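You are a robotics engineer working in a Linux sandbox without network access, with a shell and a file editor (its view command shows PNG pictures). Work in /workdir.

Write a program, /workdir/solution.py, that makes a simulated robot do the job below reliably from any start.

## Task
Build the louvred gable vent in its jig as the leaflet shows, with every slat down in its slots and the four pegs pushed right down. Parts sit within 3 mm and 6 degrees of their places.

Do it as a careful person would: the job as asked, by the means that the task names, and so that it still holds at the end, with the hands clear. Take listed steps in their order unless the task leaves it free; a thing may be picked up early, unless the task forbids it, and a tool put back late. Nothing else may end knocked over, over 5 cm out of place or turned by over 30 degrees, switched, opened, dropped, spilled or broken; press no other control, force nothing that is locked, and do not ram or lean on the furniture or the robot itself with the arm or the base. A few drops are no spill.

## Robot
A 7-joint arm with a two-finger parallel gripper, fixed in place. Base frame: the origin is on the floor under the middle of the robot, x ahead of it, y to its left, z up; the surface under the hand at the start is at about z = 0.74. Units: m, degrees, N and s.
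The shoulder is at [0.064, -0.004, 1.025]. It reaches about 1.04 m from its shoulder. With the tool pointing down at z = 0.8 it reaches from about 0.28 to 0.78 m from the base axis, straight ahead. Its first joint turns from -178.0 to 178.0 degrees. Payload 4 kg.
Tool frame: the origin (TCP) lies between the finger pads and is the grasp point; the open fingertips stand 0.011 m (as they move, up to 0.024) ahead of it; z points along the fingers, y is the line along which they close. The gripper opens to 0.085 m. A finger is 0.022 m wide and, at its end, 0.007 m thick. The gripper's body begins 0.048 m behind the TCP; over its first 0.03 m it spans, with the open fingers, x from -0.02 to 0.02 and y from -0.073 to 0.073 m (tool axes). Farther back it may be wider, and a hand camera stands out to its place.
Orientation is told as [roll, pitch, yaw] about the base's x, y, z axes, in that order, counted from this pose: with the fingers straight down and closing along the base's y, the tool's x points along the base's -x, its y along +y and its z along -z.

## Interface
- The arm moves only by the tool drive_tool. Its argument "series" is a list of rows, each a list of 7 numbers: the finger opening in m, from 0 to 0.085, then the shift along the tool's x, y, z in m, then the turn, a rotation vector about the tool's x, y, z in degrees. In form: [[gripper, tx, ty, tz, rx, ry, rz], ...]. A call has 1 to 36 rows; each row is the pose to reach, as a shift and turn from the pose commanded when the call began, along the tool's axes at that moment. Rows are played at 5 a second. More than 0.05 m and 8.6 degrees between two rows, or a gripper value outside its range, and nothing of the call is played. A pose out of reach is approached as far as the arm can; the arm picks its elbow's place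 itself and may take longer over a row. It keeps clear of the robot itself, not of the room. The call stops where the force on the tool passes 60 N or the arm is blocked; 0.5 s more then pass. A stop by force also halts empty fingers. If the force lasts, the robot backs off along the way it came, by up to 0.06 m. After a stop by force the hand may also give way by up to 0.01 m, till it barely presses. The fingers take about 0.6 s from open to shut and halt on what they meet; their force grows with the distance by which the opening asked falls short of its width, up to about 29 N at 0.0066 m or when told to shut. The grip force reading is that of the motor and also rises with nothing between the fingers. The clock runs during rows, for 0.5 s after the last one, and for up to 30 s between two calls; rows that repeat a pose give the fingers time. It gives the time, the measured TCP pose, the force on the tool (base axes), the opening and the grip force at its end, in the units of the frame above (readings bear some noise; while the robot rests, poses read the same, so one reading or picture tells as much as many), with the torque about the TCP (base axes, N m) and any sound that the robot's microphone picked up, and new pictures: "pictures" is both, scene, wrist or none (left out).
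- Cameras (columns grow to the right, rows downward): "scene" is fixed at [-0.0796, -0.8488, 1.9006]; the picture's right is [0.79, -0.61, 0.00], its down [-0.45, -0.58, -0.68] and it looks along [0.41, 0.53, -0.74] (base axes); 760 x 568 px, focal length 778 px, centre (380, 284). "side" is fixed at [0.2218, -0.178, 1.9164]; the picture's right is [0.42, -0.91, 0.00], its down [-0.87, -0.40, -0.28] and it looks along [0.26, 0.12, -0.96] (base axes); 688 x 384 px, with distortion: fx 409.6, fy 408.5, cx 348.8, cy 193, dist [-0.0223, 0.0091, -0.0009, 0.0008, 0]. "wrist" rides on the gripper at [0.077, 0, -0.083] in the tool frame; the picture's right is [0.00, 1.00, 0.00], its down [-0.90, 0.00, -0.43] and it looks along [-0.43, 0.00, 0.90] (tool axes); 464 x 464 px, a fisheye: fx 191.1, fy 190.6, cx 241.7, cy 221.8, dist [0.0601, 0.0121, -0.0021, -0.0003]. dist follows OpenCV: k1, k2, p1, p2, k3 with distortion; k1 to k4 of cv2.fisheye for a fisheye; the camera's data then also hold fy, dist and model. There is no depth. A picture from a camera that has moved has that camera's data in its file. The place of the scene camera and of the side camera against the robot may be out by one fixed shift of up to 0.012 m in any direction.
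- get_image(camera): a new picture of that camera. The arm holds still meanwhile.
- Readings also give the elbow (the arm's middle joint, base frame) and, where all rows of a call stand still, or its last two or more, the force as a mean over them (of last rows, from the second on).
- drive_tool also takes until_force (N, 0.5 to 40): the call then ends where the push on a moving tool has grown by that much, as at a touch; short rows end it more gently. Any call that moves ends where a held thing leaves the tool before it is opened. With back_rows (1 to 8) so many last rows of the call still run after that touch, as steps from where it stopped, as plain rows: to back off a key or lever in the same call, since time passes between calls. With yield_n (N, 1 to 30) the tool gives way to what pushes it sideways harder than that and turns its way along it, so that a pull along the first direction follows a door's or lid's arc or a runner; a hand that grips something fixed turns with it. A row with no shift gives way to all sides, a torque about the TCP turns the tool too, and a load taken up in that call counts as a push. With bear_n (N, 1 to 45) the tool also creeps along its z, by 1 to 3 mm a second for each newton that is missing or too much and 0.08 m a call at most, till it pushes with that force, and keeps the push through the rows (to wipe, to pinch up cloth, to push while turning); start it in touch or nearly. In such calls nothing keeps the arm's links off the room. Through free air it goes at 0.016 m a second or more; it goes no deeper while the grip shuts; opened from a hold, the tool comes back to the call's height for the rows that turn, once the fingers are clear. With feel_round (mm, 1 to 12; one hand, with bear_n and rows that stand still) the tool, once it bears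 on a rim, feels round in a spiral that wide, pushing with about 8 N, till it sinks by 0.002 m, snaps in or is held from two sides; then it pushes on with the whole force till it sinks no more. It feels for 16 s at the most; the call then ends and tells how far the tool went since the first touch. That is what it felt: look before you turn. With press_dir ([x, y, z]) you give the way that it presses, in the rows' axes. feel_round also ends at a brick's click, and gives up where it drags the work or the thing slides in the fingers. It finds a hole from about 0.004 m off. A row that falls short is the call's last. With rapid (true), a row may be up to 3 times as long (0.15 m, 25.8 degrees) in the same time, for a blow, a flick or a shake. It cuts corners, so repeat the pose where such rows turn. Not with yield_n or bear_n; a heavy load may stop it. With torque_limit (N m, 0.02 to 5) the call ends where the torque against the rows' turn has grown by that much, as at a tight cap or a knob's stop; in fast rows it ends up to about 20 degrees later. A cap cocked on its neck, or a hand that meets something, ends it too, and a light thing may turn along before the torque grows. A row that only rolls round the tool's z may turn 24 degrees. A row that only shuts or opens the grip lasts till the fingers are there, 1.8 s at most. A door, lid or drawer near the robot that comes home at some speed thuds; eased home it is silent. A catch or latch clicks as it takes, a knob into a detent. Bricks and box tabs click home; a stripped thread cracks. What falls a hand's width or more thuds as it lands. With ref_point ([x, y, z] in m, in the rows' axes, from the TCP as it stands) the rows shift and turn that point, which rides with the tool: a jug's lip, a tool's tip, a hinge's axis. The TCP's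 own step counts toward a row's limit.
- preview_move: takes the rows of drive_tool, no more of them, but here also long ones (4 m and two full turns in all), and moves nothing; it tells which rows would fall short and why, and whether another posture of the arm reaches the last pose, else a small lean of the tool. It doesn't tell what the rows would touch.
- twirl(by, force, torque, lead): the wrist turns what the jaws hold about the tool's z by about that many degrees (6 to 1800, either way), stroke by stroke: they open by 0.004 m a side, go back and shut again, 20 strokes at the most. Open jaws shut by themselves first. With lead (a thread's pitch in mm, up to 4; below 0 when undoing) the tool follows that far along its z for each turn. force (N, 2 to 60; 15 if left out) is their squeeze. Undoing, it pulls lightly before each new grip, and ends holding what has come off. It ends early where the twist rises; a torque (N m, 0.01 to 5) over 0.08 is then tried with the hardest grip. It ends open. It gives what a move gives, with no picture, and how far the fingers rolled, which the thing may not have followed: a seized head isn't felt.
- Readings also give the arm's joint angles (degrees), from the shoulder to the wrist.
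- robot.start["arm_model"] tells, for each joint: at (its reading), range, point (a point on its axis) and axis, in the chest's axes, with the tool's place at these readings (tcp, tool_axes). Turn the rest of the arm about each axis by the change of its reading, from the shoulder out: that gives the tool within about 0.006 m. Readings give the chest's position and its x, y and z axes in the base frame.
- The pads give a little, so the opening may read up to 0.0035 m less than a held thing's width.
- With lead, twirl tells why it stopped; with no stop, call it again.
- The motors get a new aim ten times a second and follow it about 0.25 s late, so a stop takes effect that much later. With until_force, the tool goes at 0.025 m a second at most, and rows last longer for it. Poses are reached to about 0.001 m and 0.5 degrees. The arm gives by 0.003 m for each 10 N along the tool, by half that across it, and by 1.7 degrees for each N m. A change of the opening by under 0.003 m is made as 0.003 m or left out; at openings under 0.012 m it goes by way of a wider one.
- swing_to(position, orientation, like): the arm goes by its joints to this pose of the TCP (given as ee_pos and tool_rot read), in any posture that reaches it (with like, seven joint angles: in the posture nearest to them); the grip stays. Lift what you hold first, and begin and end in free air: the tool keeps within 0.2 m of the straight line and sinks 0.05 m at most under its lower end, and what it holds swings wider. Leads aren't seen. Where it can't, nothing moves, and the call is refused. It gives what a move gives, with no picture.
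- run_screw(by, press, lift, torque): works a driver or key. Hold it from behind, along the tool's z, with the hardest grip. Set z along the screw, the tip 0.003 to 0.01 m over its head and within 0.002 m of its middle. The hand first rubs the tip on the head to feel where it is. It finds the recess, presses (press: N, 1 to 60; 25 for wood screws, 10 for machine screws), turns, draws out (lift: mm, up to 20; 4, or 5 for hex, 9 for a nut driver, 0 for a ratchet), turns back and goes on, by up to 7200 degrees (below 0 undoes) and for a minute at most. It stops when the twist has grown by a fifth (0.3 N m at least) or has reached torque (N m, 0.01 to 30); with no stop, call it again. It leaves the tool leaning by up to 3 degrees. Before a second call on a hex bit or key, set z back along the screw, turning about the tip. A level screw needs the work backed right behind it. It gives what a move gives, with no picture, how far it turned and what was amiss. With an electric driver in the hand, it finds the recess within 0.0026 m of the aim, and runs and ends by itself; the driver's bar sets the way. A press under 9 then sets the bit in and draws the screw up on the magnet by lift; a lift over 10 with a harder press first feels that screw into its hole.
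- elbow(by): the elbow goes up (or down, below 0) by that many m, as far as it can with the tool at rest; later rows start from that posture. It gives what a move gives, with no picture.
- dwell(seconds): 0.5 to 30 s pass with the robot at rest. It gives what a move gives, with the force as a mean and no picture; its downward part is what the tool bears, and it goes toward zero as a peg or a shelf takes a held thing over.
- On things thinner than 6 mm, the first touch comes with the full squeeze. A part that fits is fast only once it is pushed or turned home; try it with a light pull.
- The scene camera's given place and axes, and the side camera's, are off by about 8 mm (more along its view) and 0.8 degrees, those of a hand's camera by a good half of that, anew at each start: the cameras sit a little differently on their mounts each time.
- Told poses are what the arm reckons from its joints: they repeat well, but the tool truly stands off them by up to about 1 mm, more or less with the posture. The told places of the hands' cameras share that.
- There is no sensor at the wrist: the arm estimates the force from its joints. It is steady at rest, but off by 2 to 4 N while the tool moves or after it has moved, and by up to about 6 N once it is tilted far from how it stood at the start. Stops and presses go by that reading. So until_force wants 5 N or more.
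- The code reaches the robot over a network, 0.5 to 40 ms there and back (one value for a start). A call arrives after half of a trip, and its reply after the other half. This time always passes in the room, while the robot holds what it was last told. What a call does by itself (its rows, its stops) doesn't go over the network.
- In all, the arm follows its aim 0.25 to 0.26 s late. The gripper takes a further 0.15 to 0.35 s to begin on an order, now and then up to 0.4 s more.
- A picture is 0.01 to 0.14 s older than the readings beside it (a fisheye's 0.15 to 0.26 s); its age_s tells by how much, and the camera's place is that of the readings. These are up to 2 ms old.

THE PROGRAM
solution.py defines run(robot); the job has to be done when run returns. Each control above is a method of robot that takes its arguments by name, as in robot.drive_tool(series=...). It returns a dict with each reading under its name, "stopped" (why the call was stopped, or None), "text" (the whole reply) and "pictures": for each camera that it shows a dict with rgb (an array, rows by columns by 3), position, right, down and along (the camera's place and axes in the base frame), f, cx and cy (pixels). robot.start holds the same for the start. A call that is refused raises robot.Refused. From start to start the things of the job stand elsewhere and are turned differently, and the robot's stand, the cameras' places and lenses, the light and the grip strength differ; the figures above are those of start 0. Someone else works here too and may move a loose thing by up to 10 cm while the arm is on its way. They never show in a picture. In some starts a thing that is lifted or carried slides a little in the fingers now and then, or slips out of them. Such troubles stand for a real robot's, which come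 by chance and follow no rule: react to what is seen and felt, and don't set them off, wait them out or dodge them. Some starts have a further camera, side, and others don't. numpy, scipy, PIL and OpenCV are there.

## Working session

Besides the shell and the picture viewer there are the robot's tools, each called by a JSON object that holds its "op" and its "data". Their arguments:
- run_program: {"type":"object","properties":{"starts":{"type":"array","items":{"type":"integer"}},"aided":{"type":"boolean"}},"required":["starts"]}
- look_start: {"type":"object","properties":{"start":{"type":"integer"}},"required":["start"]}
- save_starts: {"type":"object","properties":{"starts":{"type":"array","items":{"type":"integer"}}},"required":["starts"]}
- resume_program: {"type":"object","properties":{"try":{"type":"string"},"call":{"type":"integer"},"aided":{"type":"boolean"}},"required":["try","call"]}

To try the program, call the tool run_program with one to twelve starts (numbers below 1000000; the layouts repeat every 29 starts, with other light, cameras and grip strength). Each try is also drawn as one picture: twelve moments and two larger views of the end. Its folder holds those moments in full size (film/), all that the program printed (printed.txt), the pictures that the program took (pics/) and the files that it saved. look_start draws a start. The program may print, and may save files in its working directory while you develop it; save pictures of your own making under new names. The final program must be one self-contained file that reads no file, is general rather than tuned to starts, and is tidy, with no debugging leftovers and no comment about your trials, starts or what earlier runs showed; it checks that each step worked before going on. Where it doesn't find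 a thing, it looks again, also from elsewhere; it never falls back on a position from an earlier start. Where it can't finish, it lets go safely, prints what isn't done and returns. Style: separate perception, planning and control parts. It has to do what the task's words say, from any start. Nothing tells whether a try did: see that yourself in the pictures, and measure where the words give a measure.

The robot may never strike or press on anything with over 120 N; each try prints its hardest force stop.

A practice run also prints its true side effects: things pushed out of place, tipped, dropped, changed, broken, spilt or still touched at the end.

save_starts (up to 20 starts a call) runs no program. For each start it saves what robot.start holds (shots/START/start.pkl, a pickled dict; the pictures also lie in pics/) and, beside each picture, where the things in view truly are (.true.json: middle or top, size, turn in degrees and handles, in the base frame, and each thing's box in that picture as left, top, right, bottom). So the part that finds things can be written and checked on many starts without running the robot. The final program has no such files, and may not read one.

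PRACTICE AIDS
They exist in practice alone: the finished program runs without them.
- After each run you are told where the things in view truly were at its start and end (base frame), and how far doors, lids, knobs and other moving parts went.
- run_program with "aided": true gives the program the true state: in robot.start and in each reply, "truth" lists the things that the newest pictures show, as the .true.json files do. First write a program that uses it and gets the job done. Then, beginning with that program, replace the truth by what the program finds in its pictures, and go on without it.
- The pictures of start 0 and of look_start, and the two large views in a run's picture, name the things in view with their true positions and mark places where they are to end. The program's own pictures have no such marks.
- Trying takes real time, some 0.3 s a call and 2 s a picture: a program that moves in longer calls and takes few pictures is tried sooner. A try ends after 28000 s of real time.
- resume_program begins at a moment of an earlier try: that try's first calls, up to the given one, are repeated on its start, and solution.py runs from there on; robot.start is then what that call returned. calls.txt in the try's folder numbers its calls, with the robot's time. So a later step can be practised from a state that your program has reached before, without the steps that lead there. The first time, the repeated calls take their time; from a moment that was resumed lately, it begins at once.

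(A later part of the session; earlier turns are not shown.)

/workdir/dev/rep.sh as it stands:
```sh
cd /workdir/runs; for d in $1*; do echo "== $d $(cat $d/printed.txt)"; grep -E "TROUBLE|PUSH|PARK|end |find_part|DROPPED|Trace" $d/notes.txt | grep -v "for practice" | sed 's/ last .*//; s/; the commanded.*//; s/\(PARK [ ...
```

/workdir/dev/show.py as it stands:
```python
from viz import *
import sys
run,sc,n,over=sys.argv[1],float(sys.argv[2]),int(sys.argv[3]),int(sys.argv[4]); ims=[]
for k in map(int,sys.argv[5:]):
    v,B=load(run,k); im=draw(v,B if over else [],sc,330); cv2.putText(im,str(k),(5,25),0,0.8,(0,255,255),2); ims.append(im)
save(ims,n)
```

```bash
cd /workdir/dev; bash rep.sh 018 34; grep -A28 Traceback ../runs/018_start104/notes.txt | grep -E "line|Error" | tail -9 | cut -c1-120; grep -E "^c(6[0-9]|7[0-9]|8[0-9]) " ../runs/018_start104/notes.txt ../runs/018_start100/notes.txt -h | cut -c1-150
```

```text
== 018_start100 AttributeError: 'int' object has no attribute 'min'
c42 v17 DROPPED at row 7 [458.3 -22.4 837.2 h-89.60 t159.90]
c51 v21   find_part front jamb 0.726 [565.0 -31.5 771.6 h-90.35 t107.88]
c51 v21 PUSH front jamb [565.0 -31.5 771.6 h-90.35 t107.88] 0 [563.9 -217.5 778.7 h-90.35 t180.00] [  0.73 120.     0.  ]
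c68 v26   find_part front jamb 0.904 [562.6 76.9 764.0 h-89.13 t90.00]
c77 v29 PARK [377.8 -51.7 904.0 h-99.24 t90.00]
c87 v32 TROUBLE it is not where it was | None
c87 v32 Traceback (most recent call last):
    score, bodies = find_part(views, main, middle, radius, self.bodies())
  File "solution.py", line 987, in find_part
c87 v32 end 256 88.6 MB 254
== 018_start103 
c42 v17 DROPPED at row 3 [328.5 -32.0 900.4 h89.30 t165.70]
c51 v21   find_part front jamb 0.77 [325.3 -26.8 765.0 h94.64 t0.00]
c198 v55 DROPPED at row 10 [664.5 269.7 909.2 h-0.20 t172.35]
c207 v59   find_part slat 0.448 [684.4 246.2 758.7 h16.62 t125.27]
c221 v66   find_part slat 0.445 [684.4 246.2 758.6 h16.62 t54.75]
c235 v73   find_part slat 0.446 [684.4 246.3 758.8 h16.49 t54.80]
c235 v73 PUSH slat [684.4 246.3 758.8 h16.49 t54.80] 0 [584.6 216.8 765.5 h-73.51 t180.00] [76.71 22.7  -0.  ]
c250 v77   find_part slat 0.659 [740.3 248.4 743.9 h15.97 t90.00]
c259 v80 PARK [331.6 -106.1 812.0 h138.94 t90.00]
c270 v83 TROUBLE it is not where it was | None
c307 v92 DROPPED at row 7 [509.8 -206.7 916.4 h0.50 t170.20]
c316 v96   find_part rail 0.601 [508.3 -368.0 767.4 h6.08 t89.61]
c316 v96   find_part cover strip 0.826 [531.5 -357.8 747.5 h1.15 t0.00]
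c325 v99 PARK [326.1 -26.3 840.6 h93.94 t90.00]
c382 v114 TROUBLE the fingers missed it | None
c391 v118   find_part cover strip 0.894 [403.9 -509.6 747.3 h-1.29 t0.00]
c420 v127 DROPPED at row 4 [432.7 -464.7 882.7 h6.60 t170.20]
c429 v131   find_part cover strip 0.891 [411.2 -494.3 747.2 h3.20 t0.00]
c533 v155 DROPPED at row 4 [424.5 362.5 947.2 h78.80 t179.00]
c542 v159   find_part peg 0.613 [416.8 378.7 790.6 h92.33 t0.95]
c566 v164 end 1.37e+03 244 MB 501
== 018_start104 AttributeError: 'int' object has no attribute 'min'
c42 v17 DROPPED at row 9 [445.1 343.5 836.5 h-44.80 t159.90]
c51 v21   find_part front jamb 0.285 [487.3 378.6 789.1 h130.96 t91.65]
c65 v28   find_part front jamb 0.878 [500.4 382.8 777.0 h131.55 t180.00]
c74 v31 PARK [363.2 321.8 904.0 h-37.70 t90.00]
c85 v34 TROUBLE it is not where it was | None
c85 v34 Traceback (most recent call last):
    score, bodies = find_part(views, main, middle, radius, self.bodies())
  File "solution.py", line 987, in find_part
c85 v34 end 250 93.4 MB 469
== 018_start107 
c42 v17 DROPPED at row 13 [365.3 192.1 929.3 h1.60 t167.39]
c51 v21   find_part front jamb 0.91 [346.6 150.2 752.2 h165.44 t90.00]
c60 v24 PARK [355.8 173.5 904.0 h133.24 t90.00]
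c70 v27 TROUBLE it is not where it was | None
c103 v36 DROPPED at row 5 [358.6 533.7 899.3 h74.60 t173.06]
c112 v40   find_part slat 0.908 [376.2 539.3 743.8 h73.95 t90.00]
c284 v79 DROPPED at row 4 [650.1 256.3 910.9 h41.60 t170.00]
c293 v83   find_part rail 0.876 [712.7 193.8 752.0 h51.22 t90.07]
c302 v86 PARK [355.8 173.5 840.6 h133.24 t90.00]
c358 v102 DROPPED at row 3 [866.4 46.7 877.2 h41.00 t152.09]
c367 v106   find_part cover strip 0.919 [881.6 40.0 747.4 h44.25 t0.01]
c396 v115 DROPPED at row 8 [280.8 451.1 956.2 h-48.40 t179.27]
c405 v119   find_part peg 0.696 [301.4 470.8 746.0 h-163.29 t90.00]
c499 v139 end 1.15e+03 98.6 MB 258
== 018_start109 
c42 v17 DROPPED at row 5 [367.9 -32.5 897.6 h-72.00 t162.06]
c51 v21   find_part front jamb 0.935 [311.4 -51.9 752.0 h112.34 t90.00]
c60 v24 PARK [362.9 40.0 904.0 h49.87 t90.00]
c89 v32 TROUBLE it is not where it was | None
c177 v54 DROPPED at row 7 [685.9 232.5 905.3 h-1.90 t175.39]
c186 v58   find_part slat 0.731 [681.3 228.9 769.7 h-1.76 t89.36]
c195 v61 PARK [376.5 -119.5 812.0 h94.87 t90.00]
c304 v86 DROPPED at row 6 [447.5 -198.0 909.1 h-9.30 t174.90]
c313 v90   find_part rail 0.929 [422.2 -293.3 751.9 h-13.49 t90.01]
c322 v93 PARK [369.7 -39.8 840.6 h94.87 t90.00]
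c333 v96 TROUBLE it is not where it was | None
c387 v112 DROPPED at row 4 [579.6 -541.9 956.0 h-4.30 t164.80]
c396 v116   find_part cover strip 0.894 [593.9 -534.2 756.1 h-1.98 t89.97]
c405 v119 PARK [369.7 -39.8 898.0 h94.87 t90.00]
c488 v139 DROPPED at row 3 [504.0 254.3 946.3 h-99.00 t179.55]
c497 v143   find_part peg 0.718 [494.5 272.5 791.2 h-127.80 t6.38]
c543 v153 end 1.29e+03 153 MB 259
== 018_start110 Not done: rail 2 and all steps after it, because the arm was stopped on its way.
c42 v17 DROPPED at row 3 [232.2 365.7 936.0 h132.80 t155.00]
c51 v21   find_part front jamb 0.825 [225.7 368.8 764.9 h133.23 t0.00]
c83 v30 DROPPED at row 10 [428.9 439.7 908.5 h33.40 t159.20]
c92 v34   find_part slat 0.714 [372.9 456.1 763.7 h22.84 t127.60]
c266 v73 DROPPED at row 7 [484.5 270.1 908.4 h-22.50 t172.39]
c275 v77   find_part rail 0.864 [487.8 204.7 752.0 h-40.38 t90.20]
c275 v77 PUSH rail [487.8 204.7 752.0 h-40.38 t90.20] 0.0201 [396.4 282.4 766.4 h139.62 t180.00] [ 91.41 -77.74  -0.  ]
c301 v85 PARK [279.0 313.7 840.6 h177.68 t90.00]
c312 v88 TROUBLE it is not where it was | None
c317 v90   find_part peg 0.557 [240.5 428.6 828.6 h93.98 t142.28]
c361 v97 TROUBLE it doesn't go in | None
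c361 v97 PARK [277.4 316.2 840.7 h142.50 t90.00]
c362 v97 TROUBLE it slipped out of the fingers | stopped in row 12: the held thing left the tool
c371 v101   find_part rail 0.552 [271.0 314.4 780.4 h78.80 t11.22]
c371 v101   find_part peg 0.366 [398.8 366.5 821.8 h86.41 t92.32]
c385 v108   find_part peg 0.319 [241.6 433.3 825.7 h93.90 t141.95]
c399 v115   find_part peg 0.283 [239.5 435.1 822.7 h93.80 t141.72]
c433 v123 TROUBLE it doesn't go in | None
c433 v123 PARK [270.6 314.3 779.8 h-101.21 t11.21]
c435 v123 TROUBLE the arm was stopped on its way | None
c435 v123 PARK [270.6 314.3 779.8 h-101.21 t11.21]
c436 v123 TROUBLE the arm was stopped on its way | stopped in row 7: the force on the tool passed its limit at 61 N (the readings 
c436 v123 PARK [270.6 314.3 779.8 h-101.21 t11.21]
c437 v123 TROUBLE the arm was stopped on its way | None
c437 v123 PARK [270.6 314.3 779.8 h-101.21 t11.21]
c456 v128 TROUBLE it doesn't go in | None
c456 v128 PARK [270.6 314.3 779.8 h-101.21 t11.21]
c464 v130 TROUBLE the arm was stopped on its way | stopped in row 6: the held thing left the tool
c464 v130 TROUBLE the arm was stopped on its way | stopped in row 6: the held thing left the tool
c465 v130 end 1.22e+03 146 MB 507
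  File "solution.py", line 1938, in run
  File "solution.py", line 1748, in build
  File "solution.py", line 1962, in <lambda>
  File "solution.py", line 2061, in _
  File "solution.py", line 1755, in install
  File "solution.py", line 1790, in take_stock
  File "solution.py", line 1717, in look_around
  File "solution.py", line 1147, in search
  File "solution.py", line 1962, in <lambda>
c65 v28   find_group front jamb 1 0.153 [505.7 376.7 765.0 h-47.83 t0.00]
c65 v28   find_part front jamb 0.878 [500.4 382.8 777.0 h131.55 t180.00] last [426.5 272.8 765.1 h-37.70 t0.00]
c65 v28 front jamb front jamb [500.4 382.8 777.0 h131.55 t180.00] cost 2.2 hold [11.6 0.0 -20.9 | 46.59 0.00 -173.87] 0.044 0
c67 v29   confirm front jamb 1 0.953 [1.0 -0.2 -0.0 | -0.00 0.00 0.00]
c70 v30   confirm front jamb 2 0.95 [-0.5 0.1 -0.1 | 0.00 0.00 -0.01]
c74 v31   held 0.0241 [-0.0 -0.2 -0.8 | -0.10 -0.21 0.23]
c74 v31 PARK [363.2 321.8 904.0 h-37.70 t90.00] [363.2 321.8 904.0 | -29.51 -86.44 -29.51]
c76 v32   aim 0.876 [0.2 -0.1 0.0 | -0.02 -0.06 -0.00] bite 30.4
c78 v33   aim 0.843 [0.2 0.0 -0.1 | 0.04 0.03 0.03] bite 30.6
c79 v33   down 0.721 [0.3, -3.7, 3.6]
c81 v33   interim move 3.62
c81 v33 front jamb front jamb [363.2 321.8 904.0 h-37.70 t90.00] cost 0 hold [8.0 -0.0 20.8 | 0.00 -160.00 -0.00] 0.044 0
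c85 v34   confirm front jamb 1 0.669 NO
c85 v34 TROUBLE it is not where it was | None
c85 v34   confirm front jamb 0 0.3 NO
c85 v34   find_group front jamb 1 0 []
c85 v34 == after drop front jamb 53
c85 v34 Traceback (most recent call last):
c85 v34 end 250 93.4 MB 469
c68 v26   confirm front jamb 4 0.48 NO
c68 v26   find_part front jamb 0.904 [562.6 76.9 764.0 h-89.13 t90.00] last [565.6 82.3 771.6 h-90.29 t107.85]
c68 v26 front jamb front jamb [562.6 76.9 764.0 h-89.13 t90.00] cost 5.28 hold [-85.4 19.7 -0.0 | 83.72 39.04 39.04] 0.07 0
c70 v27   confirm front jamb 1 0.978 [-0.0 0.0 0.0 | 0.00 -0.07 -0.00]
c73 v28   confirm front jamb 2 0.986 [0.1 0.2 -0.0 | 0.00 0.02 0.00]
c77 v29   held 0.05 [-0.0 0.1 0.5 | 0.07 -0.18 0.13]
c77 v29 PARK [377.8 -51.7 904.0 h-99.24 t90.00] [377.8 -51.7 904.0 | 76.03 64.66 -76.03]
c79 v30   aim 0.953 [-0.2 -3.1 -0.1 | 0.08 0.04 -2.39] bite 13.7
c81 v31   aim 0.952 [0.0 -0.0 -0.0 | 0.05 -0.00 0.01] bite 13.6
c82 v31   down -0.0152 [-1.3, -0.5, -2.2]
c84 v31   interim move 5.7
c84 v31 front jamb front jamb [377.8 -51.7 904.0 h-99.24 t90.00] cost 0 hold [-8.0 0.0 20.8 | 177.27 -0.00 31.26] 0.044 0
c87 v32   confirm front jamb 1 0.741 NO
c87 v32 TROUBLE it is not where it was | None
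c87 v32   confirm front jamb 0 0.3 NO
c87 v32   find_group front jamb 1 0 []
c87 v32 == after drop front jamb 45.6
c87 v32 Traceback (most recent call last):
c87 v32 end 256 88.6 MB 254
```

```bash
cd /workdir/dev; awk '{c=substr($1,2)+0} c>=301 && c<=362' ../runs/018_start110/notes.txt | cut -c1-160; sed -n '302,362p' ../runs/018_start110/trace.txt | grep -E "stopped|heard|reach" | sed 's/joint angles.*chest axes[^;]*;*//; s/drive_tool.*ee_pos//; s/ft_torque[^;]*;//' | cut -c1-230 | head -20; python3 show.py 018_start110 1 3 1 87 88 89 91 93 95
```

```text
c301 v85   held 0.05 [0.6 0.2 -0.1 | 0.01 -0.01 0.07]
c301 v85 PARK [279.0 313.7 840.6 h177.68 t90.00] [279.0 313.7 840.6 | -126.11 2.55 126.11]
c304 v86   aim 0.947 [0.3 0.2 -0.0 | 0.07 -0.02 -0.04] bite 19.3
c306 v87   aim 0.899 [0.1 0.1 0.0 | 0.00 0.01 -0.03] bite 19.2
c307 v87   down 0.313 [-2.6, -0.6, -3.0]
c309 v87   interim move 5.53
c309 v87 rail 2 rail [279.0 313.7 840.6 h177.68 t90.00] cost 0.2 hold [-6.0 0.0 30.5 | 178.46 -0.00 23.49] 0.044 0
c312 v88   confirm rail 1 0.698 NO
c312 v88 TROUBLE it is not where it was | None
c317 v90   confirm peg 2 0.43 [0.6 -0.3 -0.0 | 0.11 -0.28 -0.00]
c317 v90   confirm peg 2 0.323 NO
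c317 v90   confirm rail 2 0.883 [-0.1 -0.2 0.7 | 1.24 -0.00 -0.00]
c317 v90   find_part peg 0.557 [240.5 428.6 828.6 h93.98 t142.28] last [234.7 448.1 790.4 h128.28 t0.81]
c317 v90 rail 2 rail [278.3 313.9 840.7 h146.09 t90.00] cost 0.2 hold [-6.0 0.0 30.5 | 178.46 -0.00 23.49] 0.044 0
c320 v91   confirm rail 1 0.862 [-0.0 -2.2 1.0 | -4.36 -0.00 -0.00]
c324 v92   held 0.0241 [-0.3 -0.1 -0.1 | 0.02 0.36 -0.01]
c326 v93   aim 0.941 [0.1 -0.2 -2.0 | 0.12 -0.10 0.16] bite 17.8
c328 v94   aim 0.92 [0.5 -0.1 -1.1 | 0.06 -1.21 0.07] bite 16.5
c334 v94   down 15.6 [-1.9, -0.6, 6.5]
c336 v95   aim 0.946 [-0.8 -0.1 -1.0 | 0.36 4.76 0.39] bite 16.3
c342 v95   down 15.5 [1.4, 4.1, 3.0]
c344 v96   aim 0.88 [-0.3 -0.2 0.3 | 0.26 1.52 0.27] bite 16.9
c350 v96   down 16.9 [0.2, 1.1, 1.9]
c352 v97   aim 0.951 [1.6 -0.4 -3.0 | -0.34 -4.51 -0.47] bite 13
c360 v97   down 10.4 [-2.2, -2.0, 4.2]
c361 v97 TROUBLE it doesn't go in | None
c361 v97 PARK [277.4 316.2 840.7 h142.50 t90.00] [277.4 316.2 840.7 | 126.88 0.88 -126.88]
c362 v97 TROUBLE it slipped out of the fingers | stopped in row 12: the held thing left the tool; the commanded pose is now the measured one
307 : [0.279, 0.3294, 0.875]; tool_rot: [-0.1, -50.0, -92.4]; force: [-2.6, -0.6, -3.0];  opening: 0.05; grip_force: 23.1;  stopped in row 7: the force on the tool changed by as much as was asked; the commanded pose now lies on th
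333 : [0.4388, 0.455, 0.8276]; tool_rot: [0.1, 14.7, -135.2]; force: [-0.6, 1.2, 0.0];  opening: 0.0241; grip_force: 23.0;  stopped in row 7: the force on the tool changed by as much as was asked; the commanded pose now lies on th
341 : [0.4374, 0.4539, 0.8293]; tool_rot: [1.3, 19.6, -135.0]; force: [1.2, 1.9, -3.6];  opening: 0.0241; grip_force: 22.6;  stopped in row 6: the force on the tool changed by as much as was asked; the commanded pose now lies on t
349 : [0.4354, 0.4528, 0.8299]; tool_rot: [1.5, 20.4, -134.9]; force: [-1.6, 1.1, -4.6];  opening: 0.0241; grip_force: 22.5;  stopped in row 6: the force on the tool changed by as much as was asked; the commanded pose now lies on 
357 : [0.4358, 0.4538, 0.8319]; tool_rot: [1.1, 15.6, -134.5]; force: [-1.2, -0.4, -3.0];  opening: 0.0241; grip_force: 23.0;  stopped in row 7: the force on the tool changed by as much as was asked; the commanded pose now lies on
359 : [0.4355, 0.4536, 0.8255]; tool_rot: [0.8, 15.7, -134.7]; force: [-1.1, -0.5, -3.1];  opening: 0.0241; grip_force: 22.7;  stopped in row 5: the force on the tool changed by as much as was asked; the commanded pose now lies on
362 : [0.2759, 0.332, 0.9499]; tool_rot: [20.3, -22.0, -86.5]; force: [-1.6, 0.6, -0.6];  opening: 0.0; grip_force: 18.6;  heard: thud; stopped in row 12: the held thing left the tool; the commanded pose is now the measured one
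```

View /workdir/v/a.png

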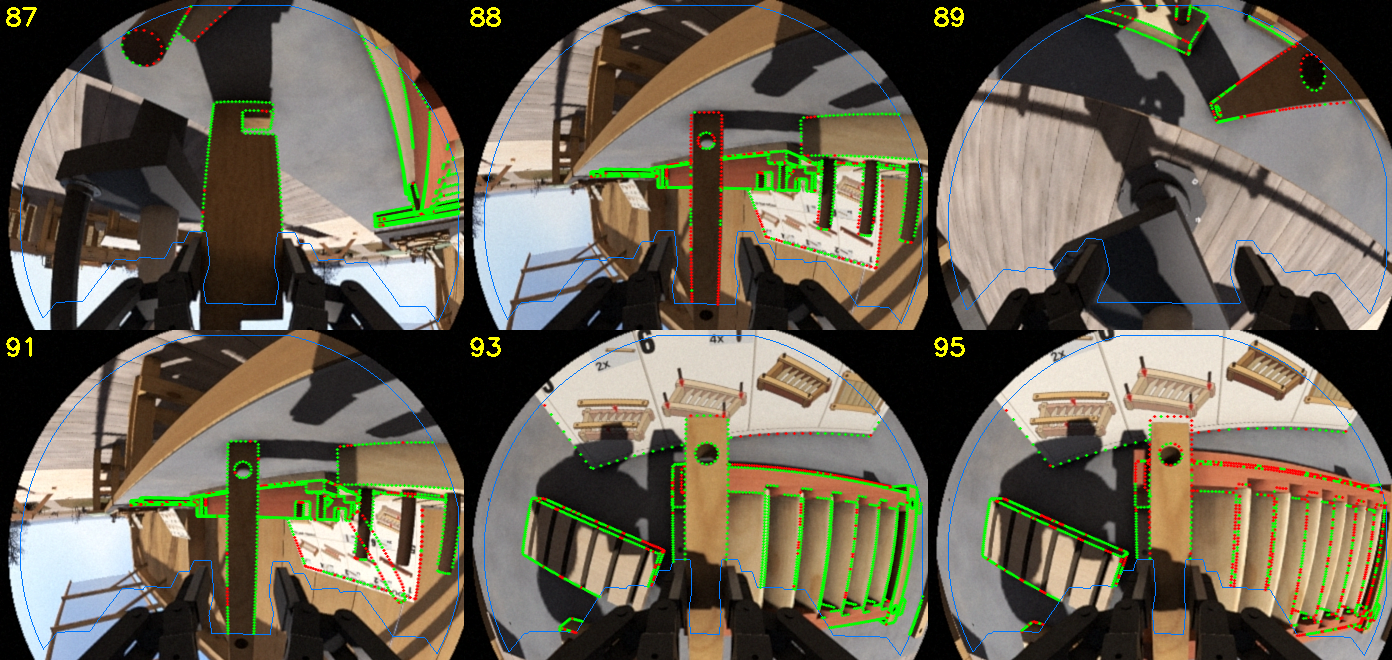

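```bash
cd /workdir; wc -l src/*.py; cat src/00_head.py src/10_models.py
```

```text
  103 src/00_head.py
  331 src/10_models.py
  394 src/20_perception.py
  336 src/25_finding.py
  122 src/30_planning.py
  286 src/35_plans.py
   83 src/40_control.py
  286 src/50_job.py
 1941 total
"""Builds the louvred gable vent in its jig.

The file has five parts: geometry helpers, models of the kit, perception (edge fits in pictures of
the wrist camera), planning (kinematics, clearances, grasps), and control (arm moves and the job).
Lengths are in metres and angles in degrees, except in the part drawings, which are in millimetres.
"""
import collections
import contextlib
import copy
import functools
import itertools

import cv2
import numpy as np
from scipy.spatial import cKDTree
from scipy.spatial.transform import Rotation

# ----------------------------------------------------------------------------------------------
# Geometry
# ----------------------------------------------------------------------------------------------

MM = 0.001
X, Y, Z = np.eye(3)
TOOL_DOWN = np.diag([-1.0, 1.0, -1.0, 1.0])


def shift(x=0.0, y=0.0, z=0.0):
    """The 4x4 pose of a pure shift."""
    pose = np.eye(4)
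    pose[:3, 3] = x, y, z
    return pose


def turn(vector):
    """The 4x4 pose of a pure turn, given as a rotation vector in degrees."""
    pose = np.eye(4)
    angle = float(np.linalg.norm(vector))
    if angle > 1e-9:
        x, y, z = np.asarray(vector) / angle
        cross = np.array([[0, -z, y], [z, 0, -x], [-y, x, 0]])
        angle = np.radians(angle)
        pose[:3, :3] += np.sin(angle) * cross + (1 - np.cos(angle)) * cross @ cross
    return pose


def turn_about(vector, pivot):
    return shift(*pivot) @ turn(vector) @ shift(*-np.asarray(pivot))


def inverse(pose):
    result = np.eye(4)
    result[:3, :3] = pose[:3, :3].T
    result[:3, 3] = -pose[:3, :3].T @ pose[:3, 3]
    return result


def apply(pose, points):
    return np.asarray(points) @ pose[:3, :3].T + pose[:3, 3]


def rotation_vector(pose):
    return Rotation.from_matrix(pose[:3, :3]).as_rotvec(degrees=True)


def angle_between(first, second):
    return float(np.linalg.norm(rotation_vector(inverse(first) @ second)))


def distance_between(first, second):
    return float(np.linalg.norm(first[:3, 3] - second[:3, 3]))


def blend(first, second, share):
    """The pose that lies the given share of the way from the first to the second."""
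    step = inverse(first) @ second
    return first @ shift(*step[:3, 3] * share) @ turn(rotation_vector(step) * share)


def unit(vectors):
    return vectors / np.maximum(np.linalg.norm(vectors, axis=-1, keepdims=True), 1e-12)


def heading(vector):
    return float(np.degrees(np.arctan2(vector[1], vector[0])))


def pose_from_axes(position, x_axis, y_axis, z_axis):
    pose = shift(*position)
    pose[:3, :3] = Rotation.from_matrix(np.column_stack([x_axis, y_axis, z_axis])).as_matrix()
    return pose


def tool_pose(reading):
    """The pose of the tool in a reading of the robot."""
    pose = shift(*reading["ee_pos"])
    pose[:3, :3] = Rotation.from_euler("xyz", reading["tool_rot"], degrees=True).as_matrix()
    return pose @ TOOL_DOWN


def tool_angles(pose):
    return Rotation.from_matrix((pose @ TOOL_DOWN)[:3, :3]).as_euler("xyz", degrees=True)


# ----------------------------------------------------------------------------------------------
# Models of the kit and of the hand
# ----------------------------------------------------------------------------------------------

TABLE_Z = 0.74
BOARD = 12.0            # thickness of the jig's board
JAMB_Y, RAIL_X = 77.0, 140.0    # places of jambs and rails, from the middle of the jig
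SLOT_XS = -5.25 + 38.0 * (np.arange(6) - 2.5)     # where the slots cross a jamb's half height
SLOT_UP = unit(X + Z)   # the way out of a slot
HOLE = 6.4              # radius of the peg holes

# Spreads of what is known before a fit: shifts (m) and turns (degrees) along the parent's axes.
LYING = (0.02, 0.02, 0.0001, 0.01, 0.01, 10)
LEANING = (0.01, 0.01, 0.01, 10, 10, 10)
IN_RACK = (0.003, 0.003, 0.0002, 0.1, 0.1, 2)
IN_HOLE = (0.003, 0.003, 0.0002, 1, 1, 1)
SEATED = (0.0004, 0.0004, 0.00005, 0.01, 0.01, 0.15)
RELEASED = (0.002, 0.002, 0.002, 1, 1, 1)
MOUNTED = (0.01, 0.01, 0.01, 0.7, 0.7, 0.7)
PINCHED = (0.0003, 0.0001, 0.0001, 0.1, 0.1, 0.1)
SLIDDEN = (0.005, 0.0002, 0.005, 0.3, 5, 0.15)


def prism_edges(outline, axis, low, high):
    """Edges (start, end, normal, other normal) of an outline drawn out along an axis."""
    def point(corner, height):
        return np.roll([height, corner[0], corner[1]], axis).astype(float)

    corners = np.array(outline, float)
    following = np.roll(corners, -1, axis=0)
    if np.sum(corners[:, 0] * following[:, 1] - corners[:, 1] * following[:, 0]) < 0:
        return prism_edges(outline[::-1], axis, low, high)
    normals = [unit(point((dy, -dx), 0)) for dx, dy in following - corners]
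    along, edges = np.eye(3)[axis], []
    for k, (start, end) in enumerate(zip(corners, following)):
        edges += [(point(start, low), point(end, low), normals[k], -along),
                  (point(start, high), point(end, high), normals[k], along),
                  (point(start, low), point(start, high), normals[k], normals[k - 1])]
    return edges


def box_edges(low, high):
    outline = [(low[0], low[1]), (high[0], low[1]), (high[0], high[1]), (low[0], high[1])]
    return prism_edges(outline, 2, low[2], high[2])


def rim_edges(centre, radius, face, solid=False):
    """Short edges round a hole in a face, or round the end of a solid rod."""
    edges = []
    for angle in np.radians(np.arange(0, 360, 22.5)):
        out = np.cos(angle) * X + np.sin(angle) * Y
        middle, step = np.add(centre, radius * out), 0.1 * np.cross(Z, out)
        edges.append((middle - step, middle + step, face, out if solid else face))
    return edges


def both_ends(low, high):
    """A box and its mirror image in x."""
    return [(low, high), ((-high[0], low[1], low[2]), (-low[0], high[1], high[2]))]


def box_frame(low, high):
    """Points along the twelve edges of a box."""
    steps = [np.linspace(a, b, 2 + int((b - a) / 0.012)) for a, b in zip(low, high)]
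    grid = np.array(list(itertools.product(*steps)))
    return grid[np.sum((grid == low) | (grid == high), axis=1) >= 2]


def box_pieces(low, high):
    """The corners of the short pieces into which a box is cut to draw it through a fisheye."""
    cuts = [np.linspace(a, b, 2 + int((b - a) / 0.06)) for a, b in zip(low, high)]
    spans = itertools.product(*(zip(cut, cut[1:]) for cut in cuts))
    return [list(itertools.product(*span)) for span in spans]


class Shape:
    """A rigid thing as sampled edges, which pictures show, and boxes, which hide and collide."""

    def __init__(self, name, edges, boxes, spacing=3.0, lathe=(), colour="wood"):
        self.name, self.colour = name, colour
        self.lathe = np.array(lathe) * MM       # heights and radii, if it is round about z
        self.boxes = np.array(boxes, float) * MM
        self.low, self.high = self.boxes[:, 0].min(axis=0), self.boxes[:, 1].max(axis=0)
        self.size = self.high - self.low
        self.corners = np.array(list(itertools.product(*zip(self.low, self.high))))
        rows = []
        for number, (start, end, normal, other) in enumerate(edges):
            length = np.linalg.norm(end - start)
            count = max(1, int((length - 3) / spacing))
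            for place in np.linspace(2.5, length - 2.5, count) if count > 1 else [length / 2]:
                tangent = (end - start) / length
                rows.append([*(start + place * tangent) * MM, *tangent, *normal, *other, number])
        self.samples = np.array(rows).reshape(-1, 13)
        self.shell = np.vstack([box_frame(low, high) for low, high in self.boxes] + [self.boxes.mean(axis=1)])
        self.pieces = np.vstack([box_pieces(low, high) for low, high in self.boxes])

    def samples_from(self, eye):
        """Rows of point, tangent, two face normals and edge number, as seen from a point."""
        if not len(self.lathe):
            return self.samples
        front, rows = unit(eye * [1, 1, 0]), [self.samples]
        heights = np.arange(self.low[2] + 0.0015, self.high[2] - 0.003, 0.003)
        radii = np.interp(heights, *self.lathe.T)
        lean = min(0.9, radii.max() / max(np.linalg.norm(eye[:2]), 1e-6))
        for side in (-1, 1):
            out = side * np.sqrt(1 - lean ** 2) * np.cross(Z, front) + lean * front
            rows += [[*(radius * out + height * Z), *Z, *front, *front, 100 + side]
                     for height, radius in zip(heights, radii)]
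        return np.vstack(rows)

    def marks(self):
        """A few dozen of the samples, spread evenly over the places and directions of the edges."""
        keys, chosen = np.hstack([self.samples[:, :3], 0.02 * np.abs(self.samples[:, 3:6])]), [0]
        while len(chosen) < 48:
            chosen.append(int(cKDTree(keys[chosen]).query(keys)[0].argmax()))
        return self.samples[chosen]

    def marks_from(self, eyes, ups):
        """Points, tangents and weights of a few edges, for many eyes and upward directions at once."""
        if not len(self.lathe):
            points, faces = self.marks[:, :3], self.marks[:, 6:12].reshape(-1, 2, 3)
            facing = np.einsum("nki,kfi->nkf", unit(eyes[:, None] - points), faces).max(axis=2) > 0.1
            on_top = np.einsum("ni,kfi->nkf", ups, faces).max(axis=2) > 0.5
            return points, self.marks[:, 3:6], facing * np.where(on_top, 1, 0.4)
        front = unit(eyes * [1, 1, 0])[:, None]
        aside, heights = np.cross(Z, front), np.linspace(self.low[2], self.high[2], 7)[:, None]
        radii = np.interp(heights, *self.lathe.T)
        ends = heights[::6] * Z - np.sign(heights[::6] * eyes[:, None, 2:]) * radii[::6] * front
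        points = np.hstack([heights * Z + radii * aside, heights * Z - radii * aside, ends])
        return points, np.hstack([np.tile(Z, (len(eyes), 14, 1)), aside, aside]), np.repeat([2, 4], [14, 2])


def jamb_shape(name, side):
    """A jamb, notches up, with its slots in the face that looks along side * y."""
    outline = [(-25, -164), (-25, 164), (25, 164), (25, 152.35), (0, 152.35), (0, 127.65),
               (25, 127.65), (25, -127.65), (0, -127.65), (0, -152.35), (25, -152.35), (25, -164)]
    edges = [edge for edge in prism_edges(outline, 1, -12, 12)
             if not np.allclose((edge[0] + edge[1]) / 2, (0, 12 * side, 25))]
    face, across, last = side * Y, np.cross(Y, SLOT_UP), -127.65
    for x in SLOT_XS:
        lip, middle = x + 16.3, np.array([x, 12 * side, 0])
        edges += [(np.array([last, 12 * side, 25]), np.array([lip, 12 * side, 25]), Z, face),
                  (np.array([lip, 4 * side, 25]), np.array([lip, 12 * side, 25]), Z, across),
                  (np.array([lip, 4 * side, 25]), np.array([lip + 15, 4 * side, 25]), Z, face)]
        for wall in (-4.25 * across, 4.25 * across):
            edges.append((middle + wall - 25 * SLOT_UP, middle + wall + 20 * SLOT_UP, face, face))
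        last = lip + 18
    for x in (-RAIL_X, RAIL_X):
        edges += rim_edges((x, 0, 0), HOLE - 0.2, Z) + rim_edges((x, 0, -25), HOLE - 0.2, -Z)
    boxes = [((-164, -12, -25), (164, 12, 0)), ((-127.65, -12, -25), (127.65, 12, 25))]
    return Shape(name, edges, boxes + both_ends((152.35, -12, -25), (164, 12, 25)), colour="red")


def rail_shape():
    outline = [(25, -100.6), (25, 100.6), (-25, 100.6), (-25, 89.5), (0.5, 89.5), (0.5, 64.3),
               (-25, 64.3), (-25, -64.3), (0.5, -64.3), (0.5, -89.5), (-25, -89.5), (-25, -100.6)]
    edges = prism_edges(outline, 1, -11.92, 11.92)
    for x in (-JAMB_Y, JAMB_Y):
        edges += rim_edges((x, 0, 25), HOLE + 0.1, Z) + rim_edges((x, 0, 0.5), HOLE + 0.1, -Z)
    boxes = [((-100.6, -12, 0.5), (100.6, 12, 25)), ((-64.3, -12, -25), (64.3, 12, 25))]
    return Shape("rail", edges, boxes + both_ends((89.5, -12, -25), (100.6, 12, 25)))


def strip_shape():
    edges = box_edges((-157.8, -15.85, -7.5), (157.8, 15.85, 7.5))
    for x, side in itertools.product((-RAIL_X, RAIL_X), (-1, 1)):
        edges += rim_edges((x, 0, 7.5 * side), HOLE + 0.1, side * Z)
    return Shape("cover strip", edges, [((-158, -16, -7.5), (158, 16, 7.5))])


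def slat_shape():
    outline = [(-27.6, -69), (-27.6, 69), (-24.6, 71.7), (24.6, 71.7), (27.6, 69), (27.6, -69),
               (24.6, -71.7), (-24.6, -71.7)]
    boxes = [((-69, -4, -28), (69, 4, 28)), ((-72, -4, -25), (72, 4, 25))]
    return Shape("slat", prism_edges(outline, 1, -3.7, 3.7), boxes)


def peg_shape():
    """A peg with its pointed end down."""
    edges = rim_edges((0, 0, 42.2), 5.3, Z, solid=True) + rim_edges((0, 0, -42.5), 3, -Z, solid=True)
    boxes = [((-4.2, -4.2, -37), (4.2, 4.2, 42.5)), ((-6, -0.5, -31), (6, 0.5, 41)),
             ((-0.5, -6, -31), (0.5, 6, 41)), ((-2.1, -2.1, -42.5), (2.1, 2.1, -37))]
    return Shape("peg", edges, boxes, lathe=[(-42.5, 3), (-31, 6), (42.5, 6)])


def block_shape(name, size):
    half = np.array(size) / 2
    return Shape(name, box_edges(-half, half), [(-half, half)])


def leaflet_shape():
    """The sheet, with the room behind it that its stand takes up."""
    edges = box_edges((-210, -148.5, -0.5), (210, 148.5, 0.5))
    return Shape("leaflet", edges, [((-210, -148.5, -120), (210, 148.5, 0.5))], spacing=12.0)


def jig_shape():
    """The board with its four pockets; the origin is on the table under its middle."""
    board = ((-181.7, -105.8, 0), (181.7, 105.8, BOARD))
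    edges, boxes = [edge for edge in box_edges(*board) if edge[0][2] + edge[1][2] > BOARD], [board]
    top = BOARD + 13.7
    for y in (-JAMB_Y, JAMB_Y):
        outline = [(153.2, y - 24.8), (179.8, y - 24.8), (179.8, y + 24.8), (153.2, y + 24.8),
                   (153.2, y + 12.65), (164.65, y + 12.65), (164.65, y - 12.65), (153.2, y - 12.65)]
        for end in (-1, 1):
            pocket = prism_edges([(end * a, b) for a, b in outline], 2, BOARD, top)
            edges += [edge for edge in pocket if edge[0][2] + edge[1][2] > 2 * BOARD]
        boxes += (both_ends((153.2, y - 24.8, BOARD), (179.8, y - 12.65, top))
                  + both_ends((153.2, y + 12.65, BOARD), (179.8, y + 24.8, top))
                  + both_ends((164.65, y - 24.8, BOARD), (179.8, y + 24.8, top)))
    return Shape("jig", edges, boxes)


def fingertip(opening):
    """How far the fingertips stand ahead of the TCP."""
    return float(np.sqrt(0.0572 ** 2 - (opening / 2 - 0.005) ** 2) - 0.0335)


def hand_boxes(opening):
    """Boxes that hold the fingers, the gripper's body and the wrist, in the tool frame."""
    half, tip = opening / 2 / MM, fingertip(opening) / MM
    finger = [((-11.5, half, tip - 14), (11.5, half + 7.5, tip)),
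              ((-11.5, half, tip - 39), (11.5, half + 14, tip - 14)),
              ((-16, half + 1, tip - 46), (16, half + 25, tip - 36)),
              ((-20, half * 0.75, -62), (20, half + 33, tip - 44))]
    mirrored = [((low[0], -high[1], low[2]), (high[0], -low[1], high[2])) for low, high in finger]
    body = [((-20, -66 - half / 6, -95), (20, 66 + half / 6, -54)),
            ((-38, -43, -150), (38, 43, -64)), ((-48, -48, -340), (48, 48, -150))]
    return finger + mirrored + body


@functools.lru_cache(maxsize=None)
def hand_shape(opening):
    camera = [((55, -25, -125), (102, 25, -72)), ((35, -48, -210), (100, 48, -125))]
    return Shape("hand", [], hand_boxes(opening) + camera)


CAMERA_MOUNT = pose_from_axes((0.07633, -0.0003, -0.08384), Y, (-0.9025, 0, -0.4307),
                              (-0.4307, 0, 0.9025))

JIG, RAIL, STRIP, SLAT, PEG = jig_shape(), rail_shape(), strip_shape(), slat_shape(), peg_shape()
BACK_JAMB, FRONT_JAMB = jamb_shape("back jamb", -1), jamb_shape("front jamb", 1)
PARTS = FRONT_JAMB, SLAT, RAIL, STRIP, PEG
SMALL = SLAT, PEG       # parts that the camera can't place well while they are in the hand
PEG_BLOCK = block_shape("peg block", (148, 40, 32))
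SLAT_RACK = block_shape("slat rack", (90, 214, 26))
LEAFLET = leaflet_shape()
LEAFLET_LEAN = shift(z=0.004) @ turn(58 * X) @ shift(y=0.1485)     # from the middle of its foot
BACK_SEAT = shift(0, JAMB_Y * MM, (BOARD + 25) * MM)


class Body:
    """A thing at a pose: in the base frame, or in the tool frame while it is held."""

    def __init__(self, shape, pose, freedom=LYING, held=False):
        self.shape, self.pose, self.freedom, self.held = shape, pose, freedom, held
        self.holder = None      # the rack or block in which it stands
        self.astray = False     # whether it has been dropped, or left short of its seat
        self.lost_at = None     # its pose when it went missing

    @property
    def centre(self):
        return self.pose[:3, 3]

    @property
    def footing(self):
        """The frame on the table under it."""
        return on_table(*self.centre[:2], heading(self.pose[:3, 0]))

    @property
    def lowest(self):
        return float(apply(self.pose, self.shape.shell)[:, 2].min())

    @property
    def highest(self):
        return float(apply(self.pose, self.shape.shell)[:, 2].max())


def resting(shape, attitude=np.eye(4), x=0.0, y=0.0, z=0.0, freedom=LYING):
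    """A body on a level surface, at a place given in millimetres."""
    return Body(shape, shift(x * MM, y * MM, z * MM - Body(shape, attitude).lowest) @ attitude, freedom)


def placed(group, frame):
    return [Body(body.shape, frame @ body.pose, body.freedom) for body in group]


def on_table(x, y, angle):
    return shift(x, y, TABLE_Z) @ turn(angle * Z)


def distances_to_boxes(points, boxes):
    outside = np.maximum(boxes[:, None, 0] - points, points - boxes[:, None, 1])
    return np.linalg.norm(np.maximum(outside, 0), axis=2) + np.minimum(outside.max(axis=2), 0)


def gap(first, second, enough):
    """The distance between two bodies, told no higher than what is enough."""
    least = enough
    for one, other in ((first, second), (second, first)):
        points = apply(inverse(other.pose) @ one.pose, one.shape.shell)
        near = ((points > other.shape.low - enough) & (points < other.shape.high + enough)).all(axis=1)
        if near.any():
            least = min(least, distances_to_boxes(points[near], other.shape.boxes).min())
    return float(least)


def clearance(body, obstacles, enough=0.05):
    """The least distance from a body to the obstacles."""
    corners = apply(body.pose, body.shape.corners)
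    low, high = corners.min(axis=0) - enough, corners.max(axis=0) + enough
    least = enough
    for other in obstacles:
        corners = apply(other.pose, other.shape.corners)
        if (corners.min(axis=0) < high).all() and (corners.max(axis=0) > low).all():
            least = min(least, gap(body, other, enough))
    return least


UPRIGHT, ABOUT, ON_SIDE, ON_END = np.eye(4), turn(180 * Z), turn(90 * X), turn(-90 * Y)
HALF_TURNS = [UPRIGHT, ABOUT, turn(180 * X), turn(180 * Y)]

# The kit as it is laid out: groups of bodies, each with the one that rests on the table first.
JIG_GROUP = [Body(JIG, np.eye(4)), Body(BACK_JAMB, BACK_SEAT)]
KIT = [[resting(FRONT_JAMB)],
       [resting(SLAT_RACK)] + [resting(SLAT, y=y, z=8, freedom=IN_RACK) for y in range(-90, 91, 36)],
       [resting(PEG_BLOCK)] + [resting(PEG, x=x, z=8, freedom=IN_HOLE) for x in range(-54, 55, 36)],
       [resting(STRIP)], [resting(RAIL)], [resting(STRIP)], [resting(RAIL)]]
```

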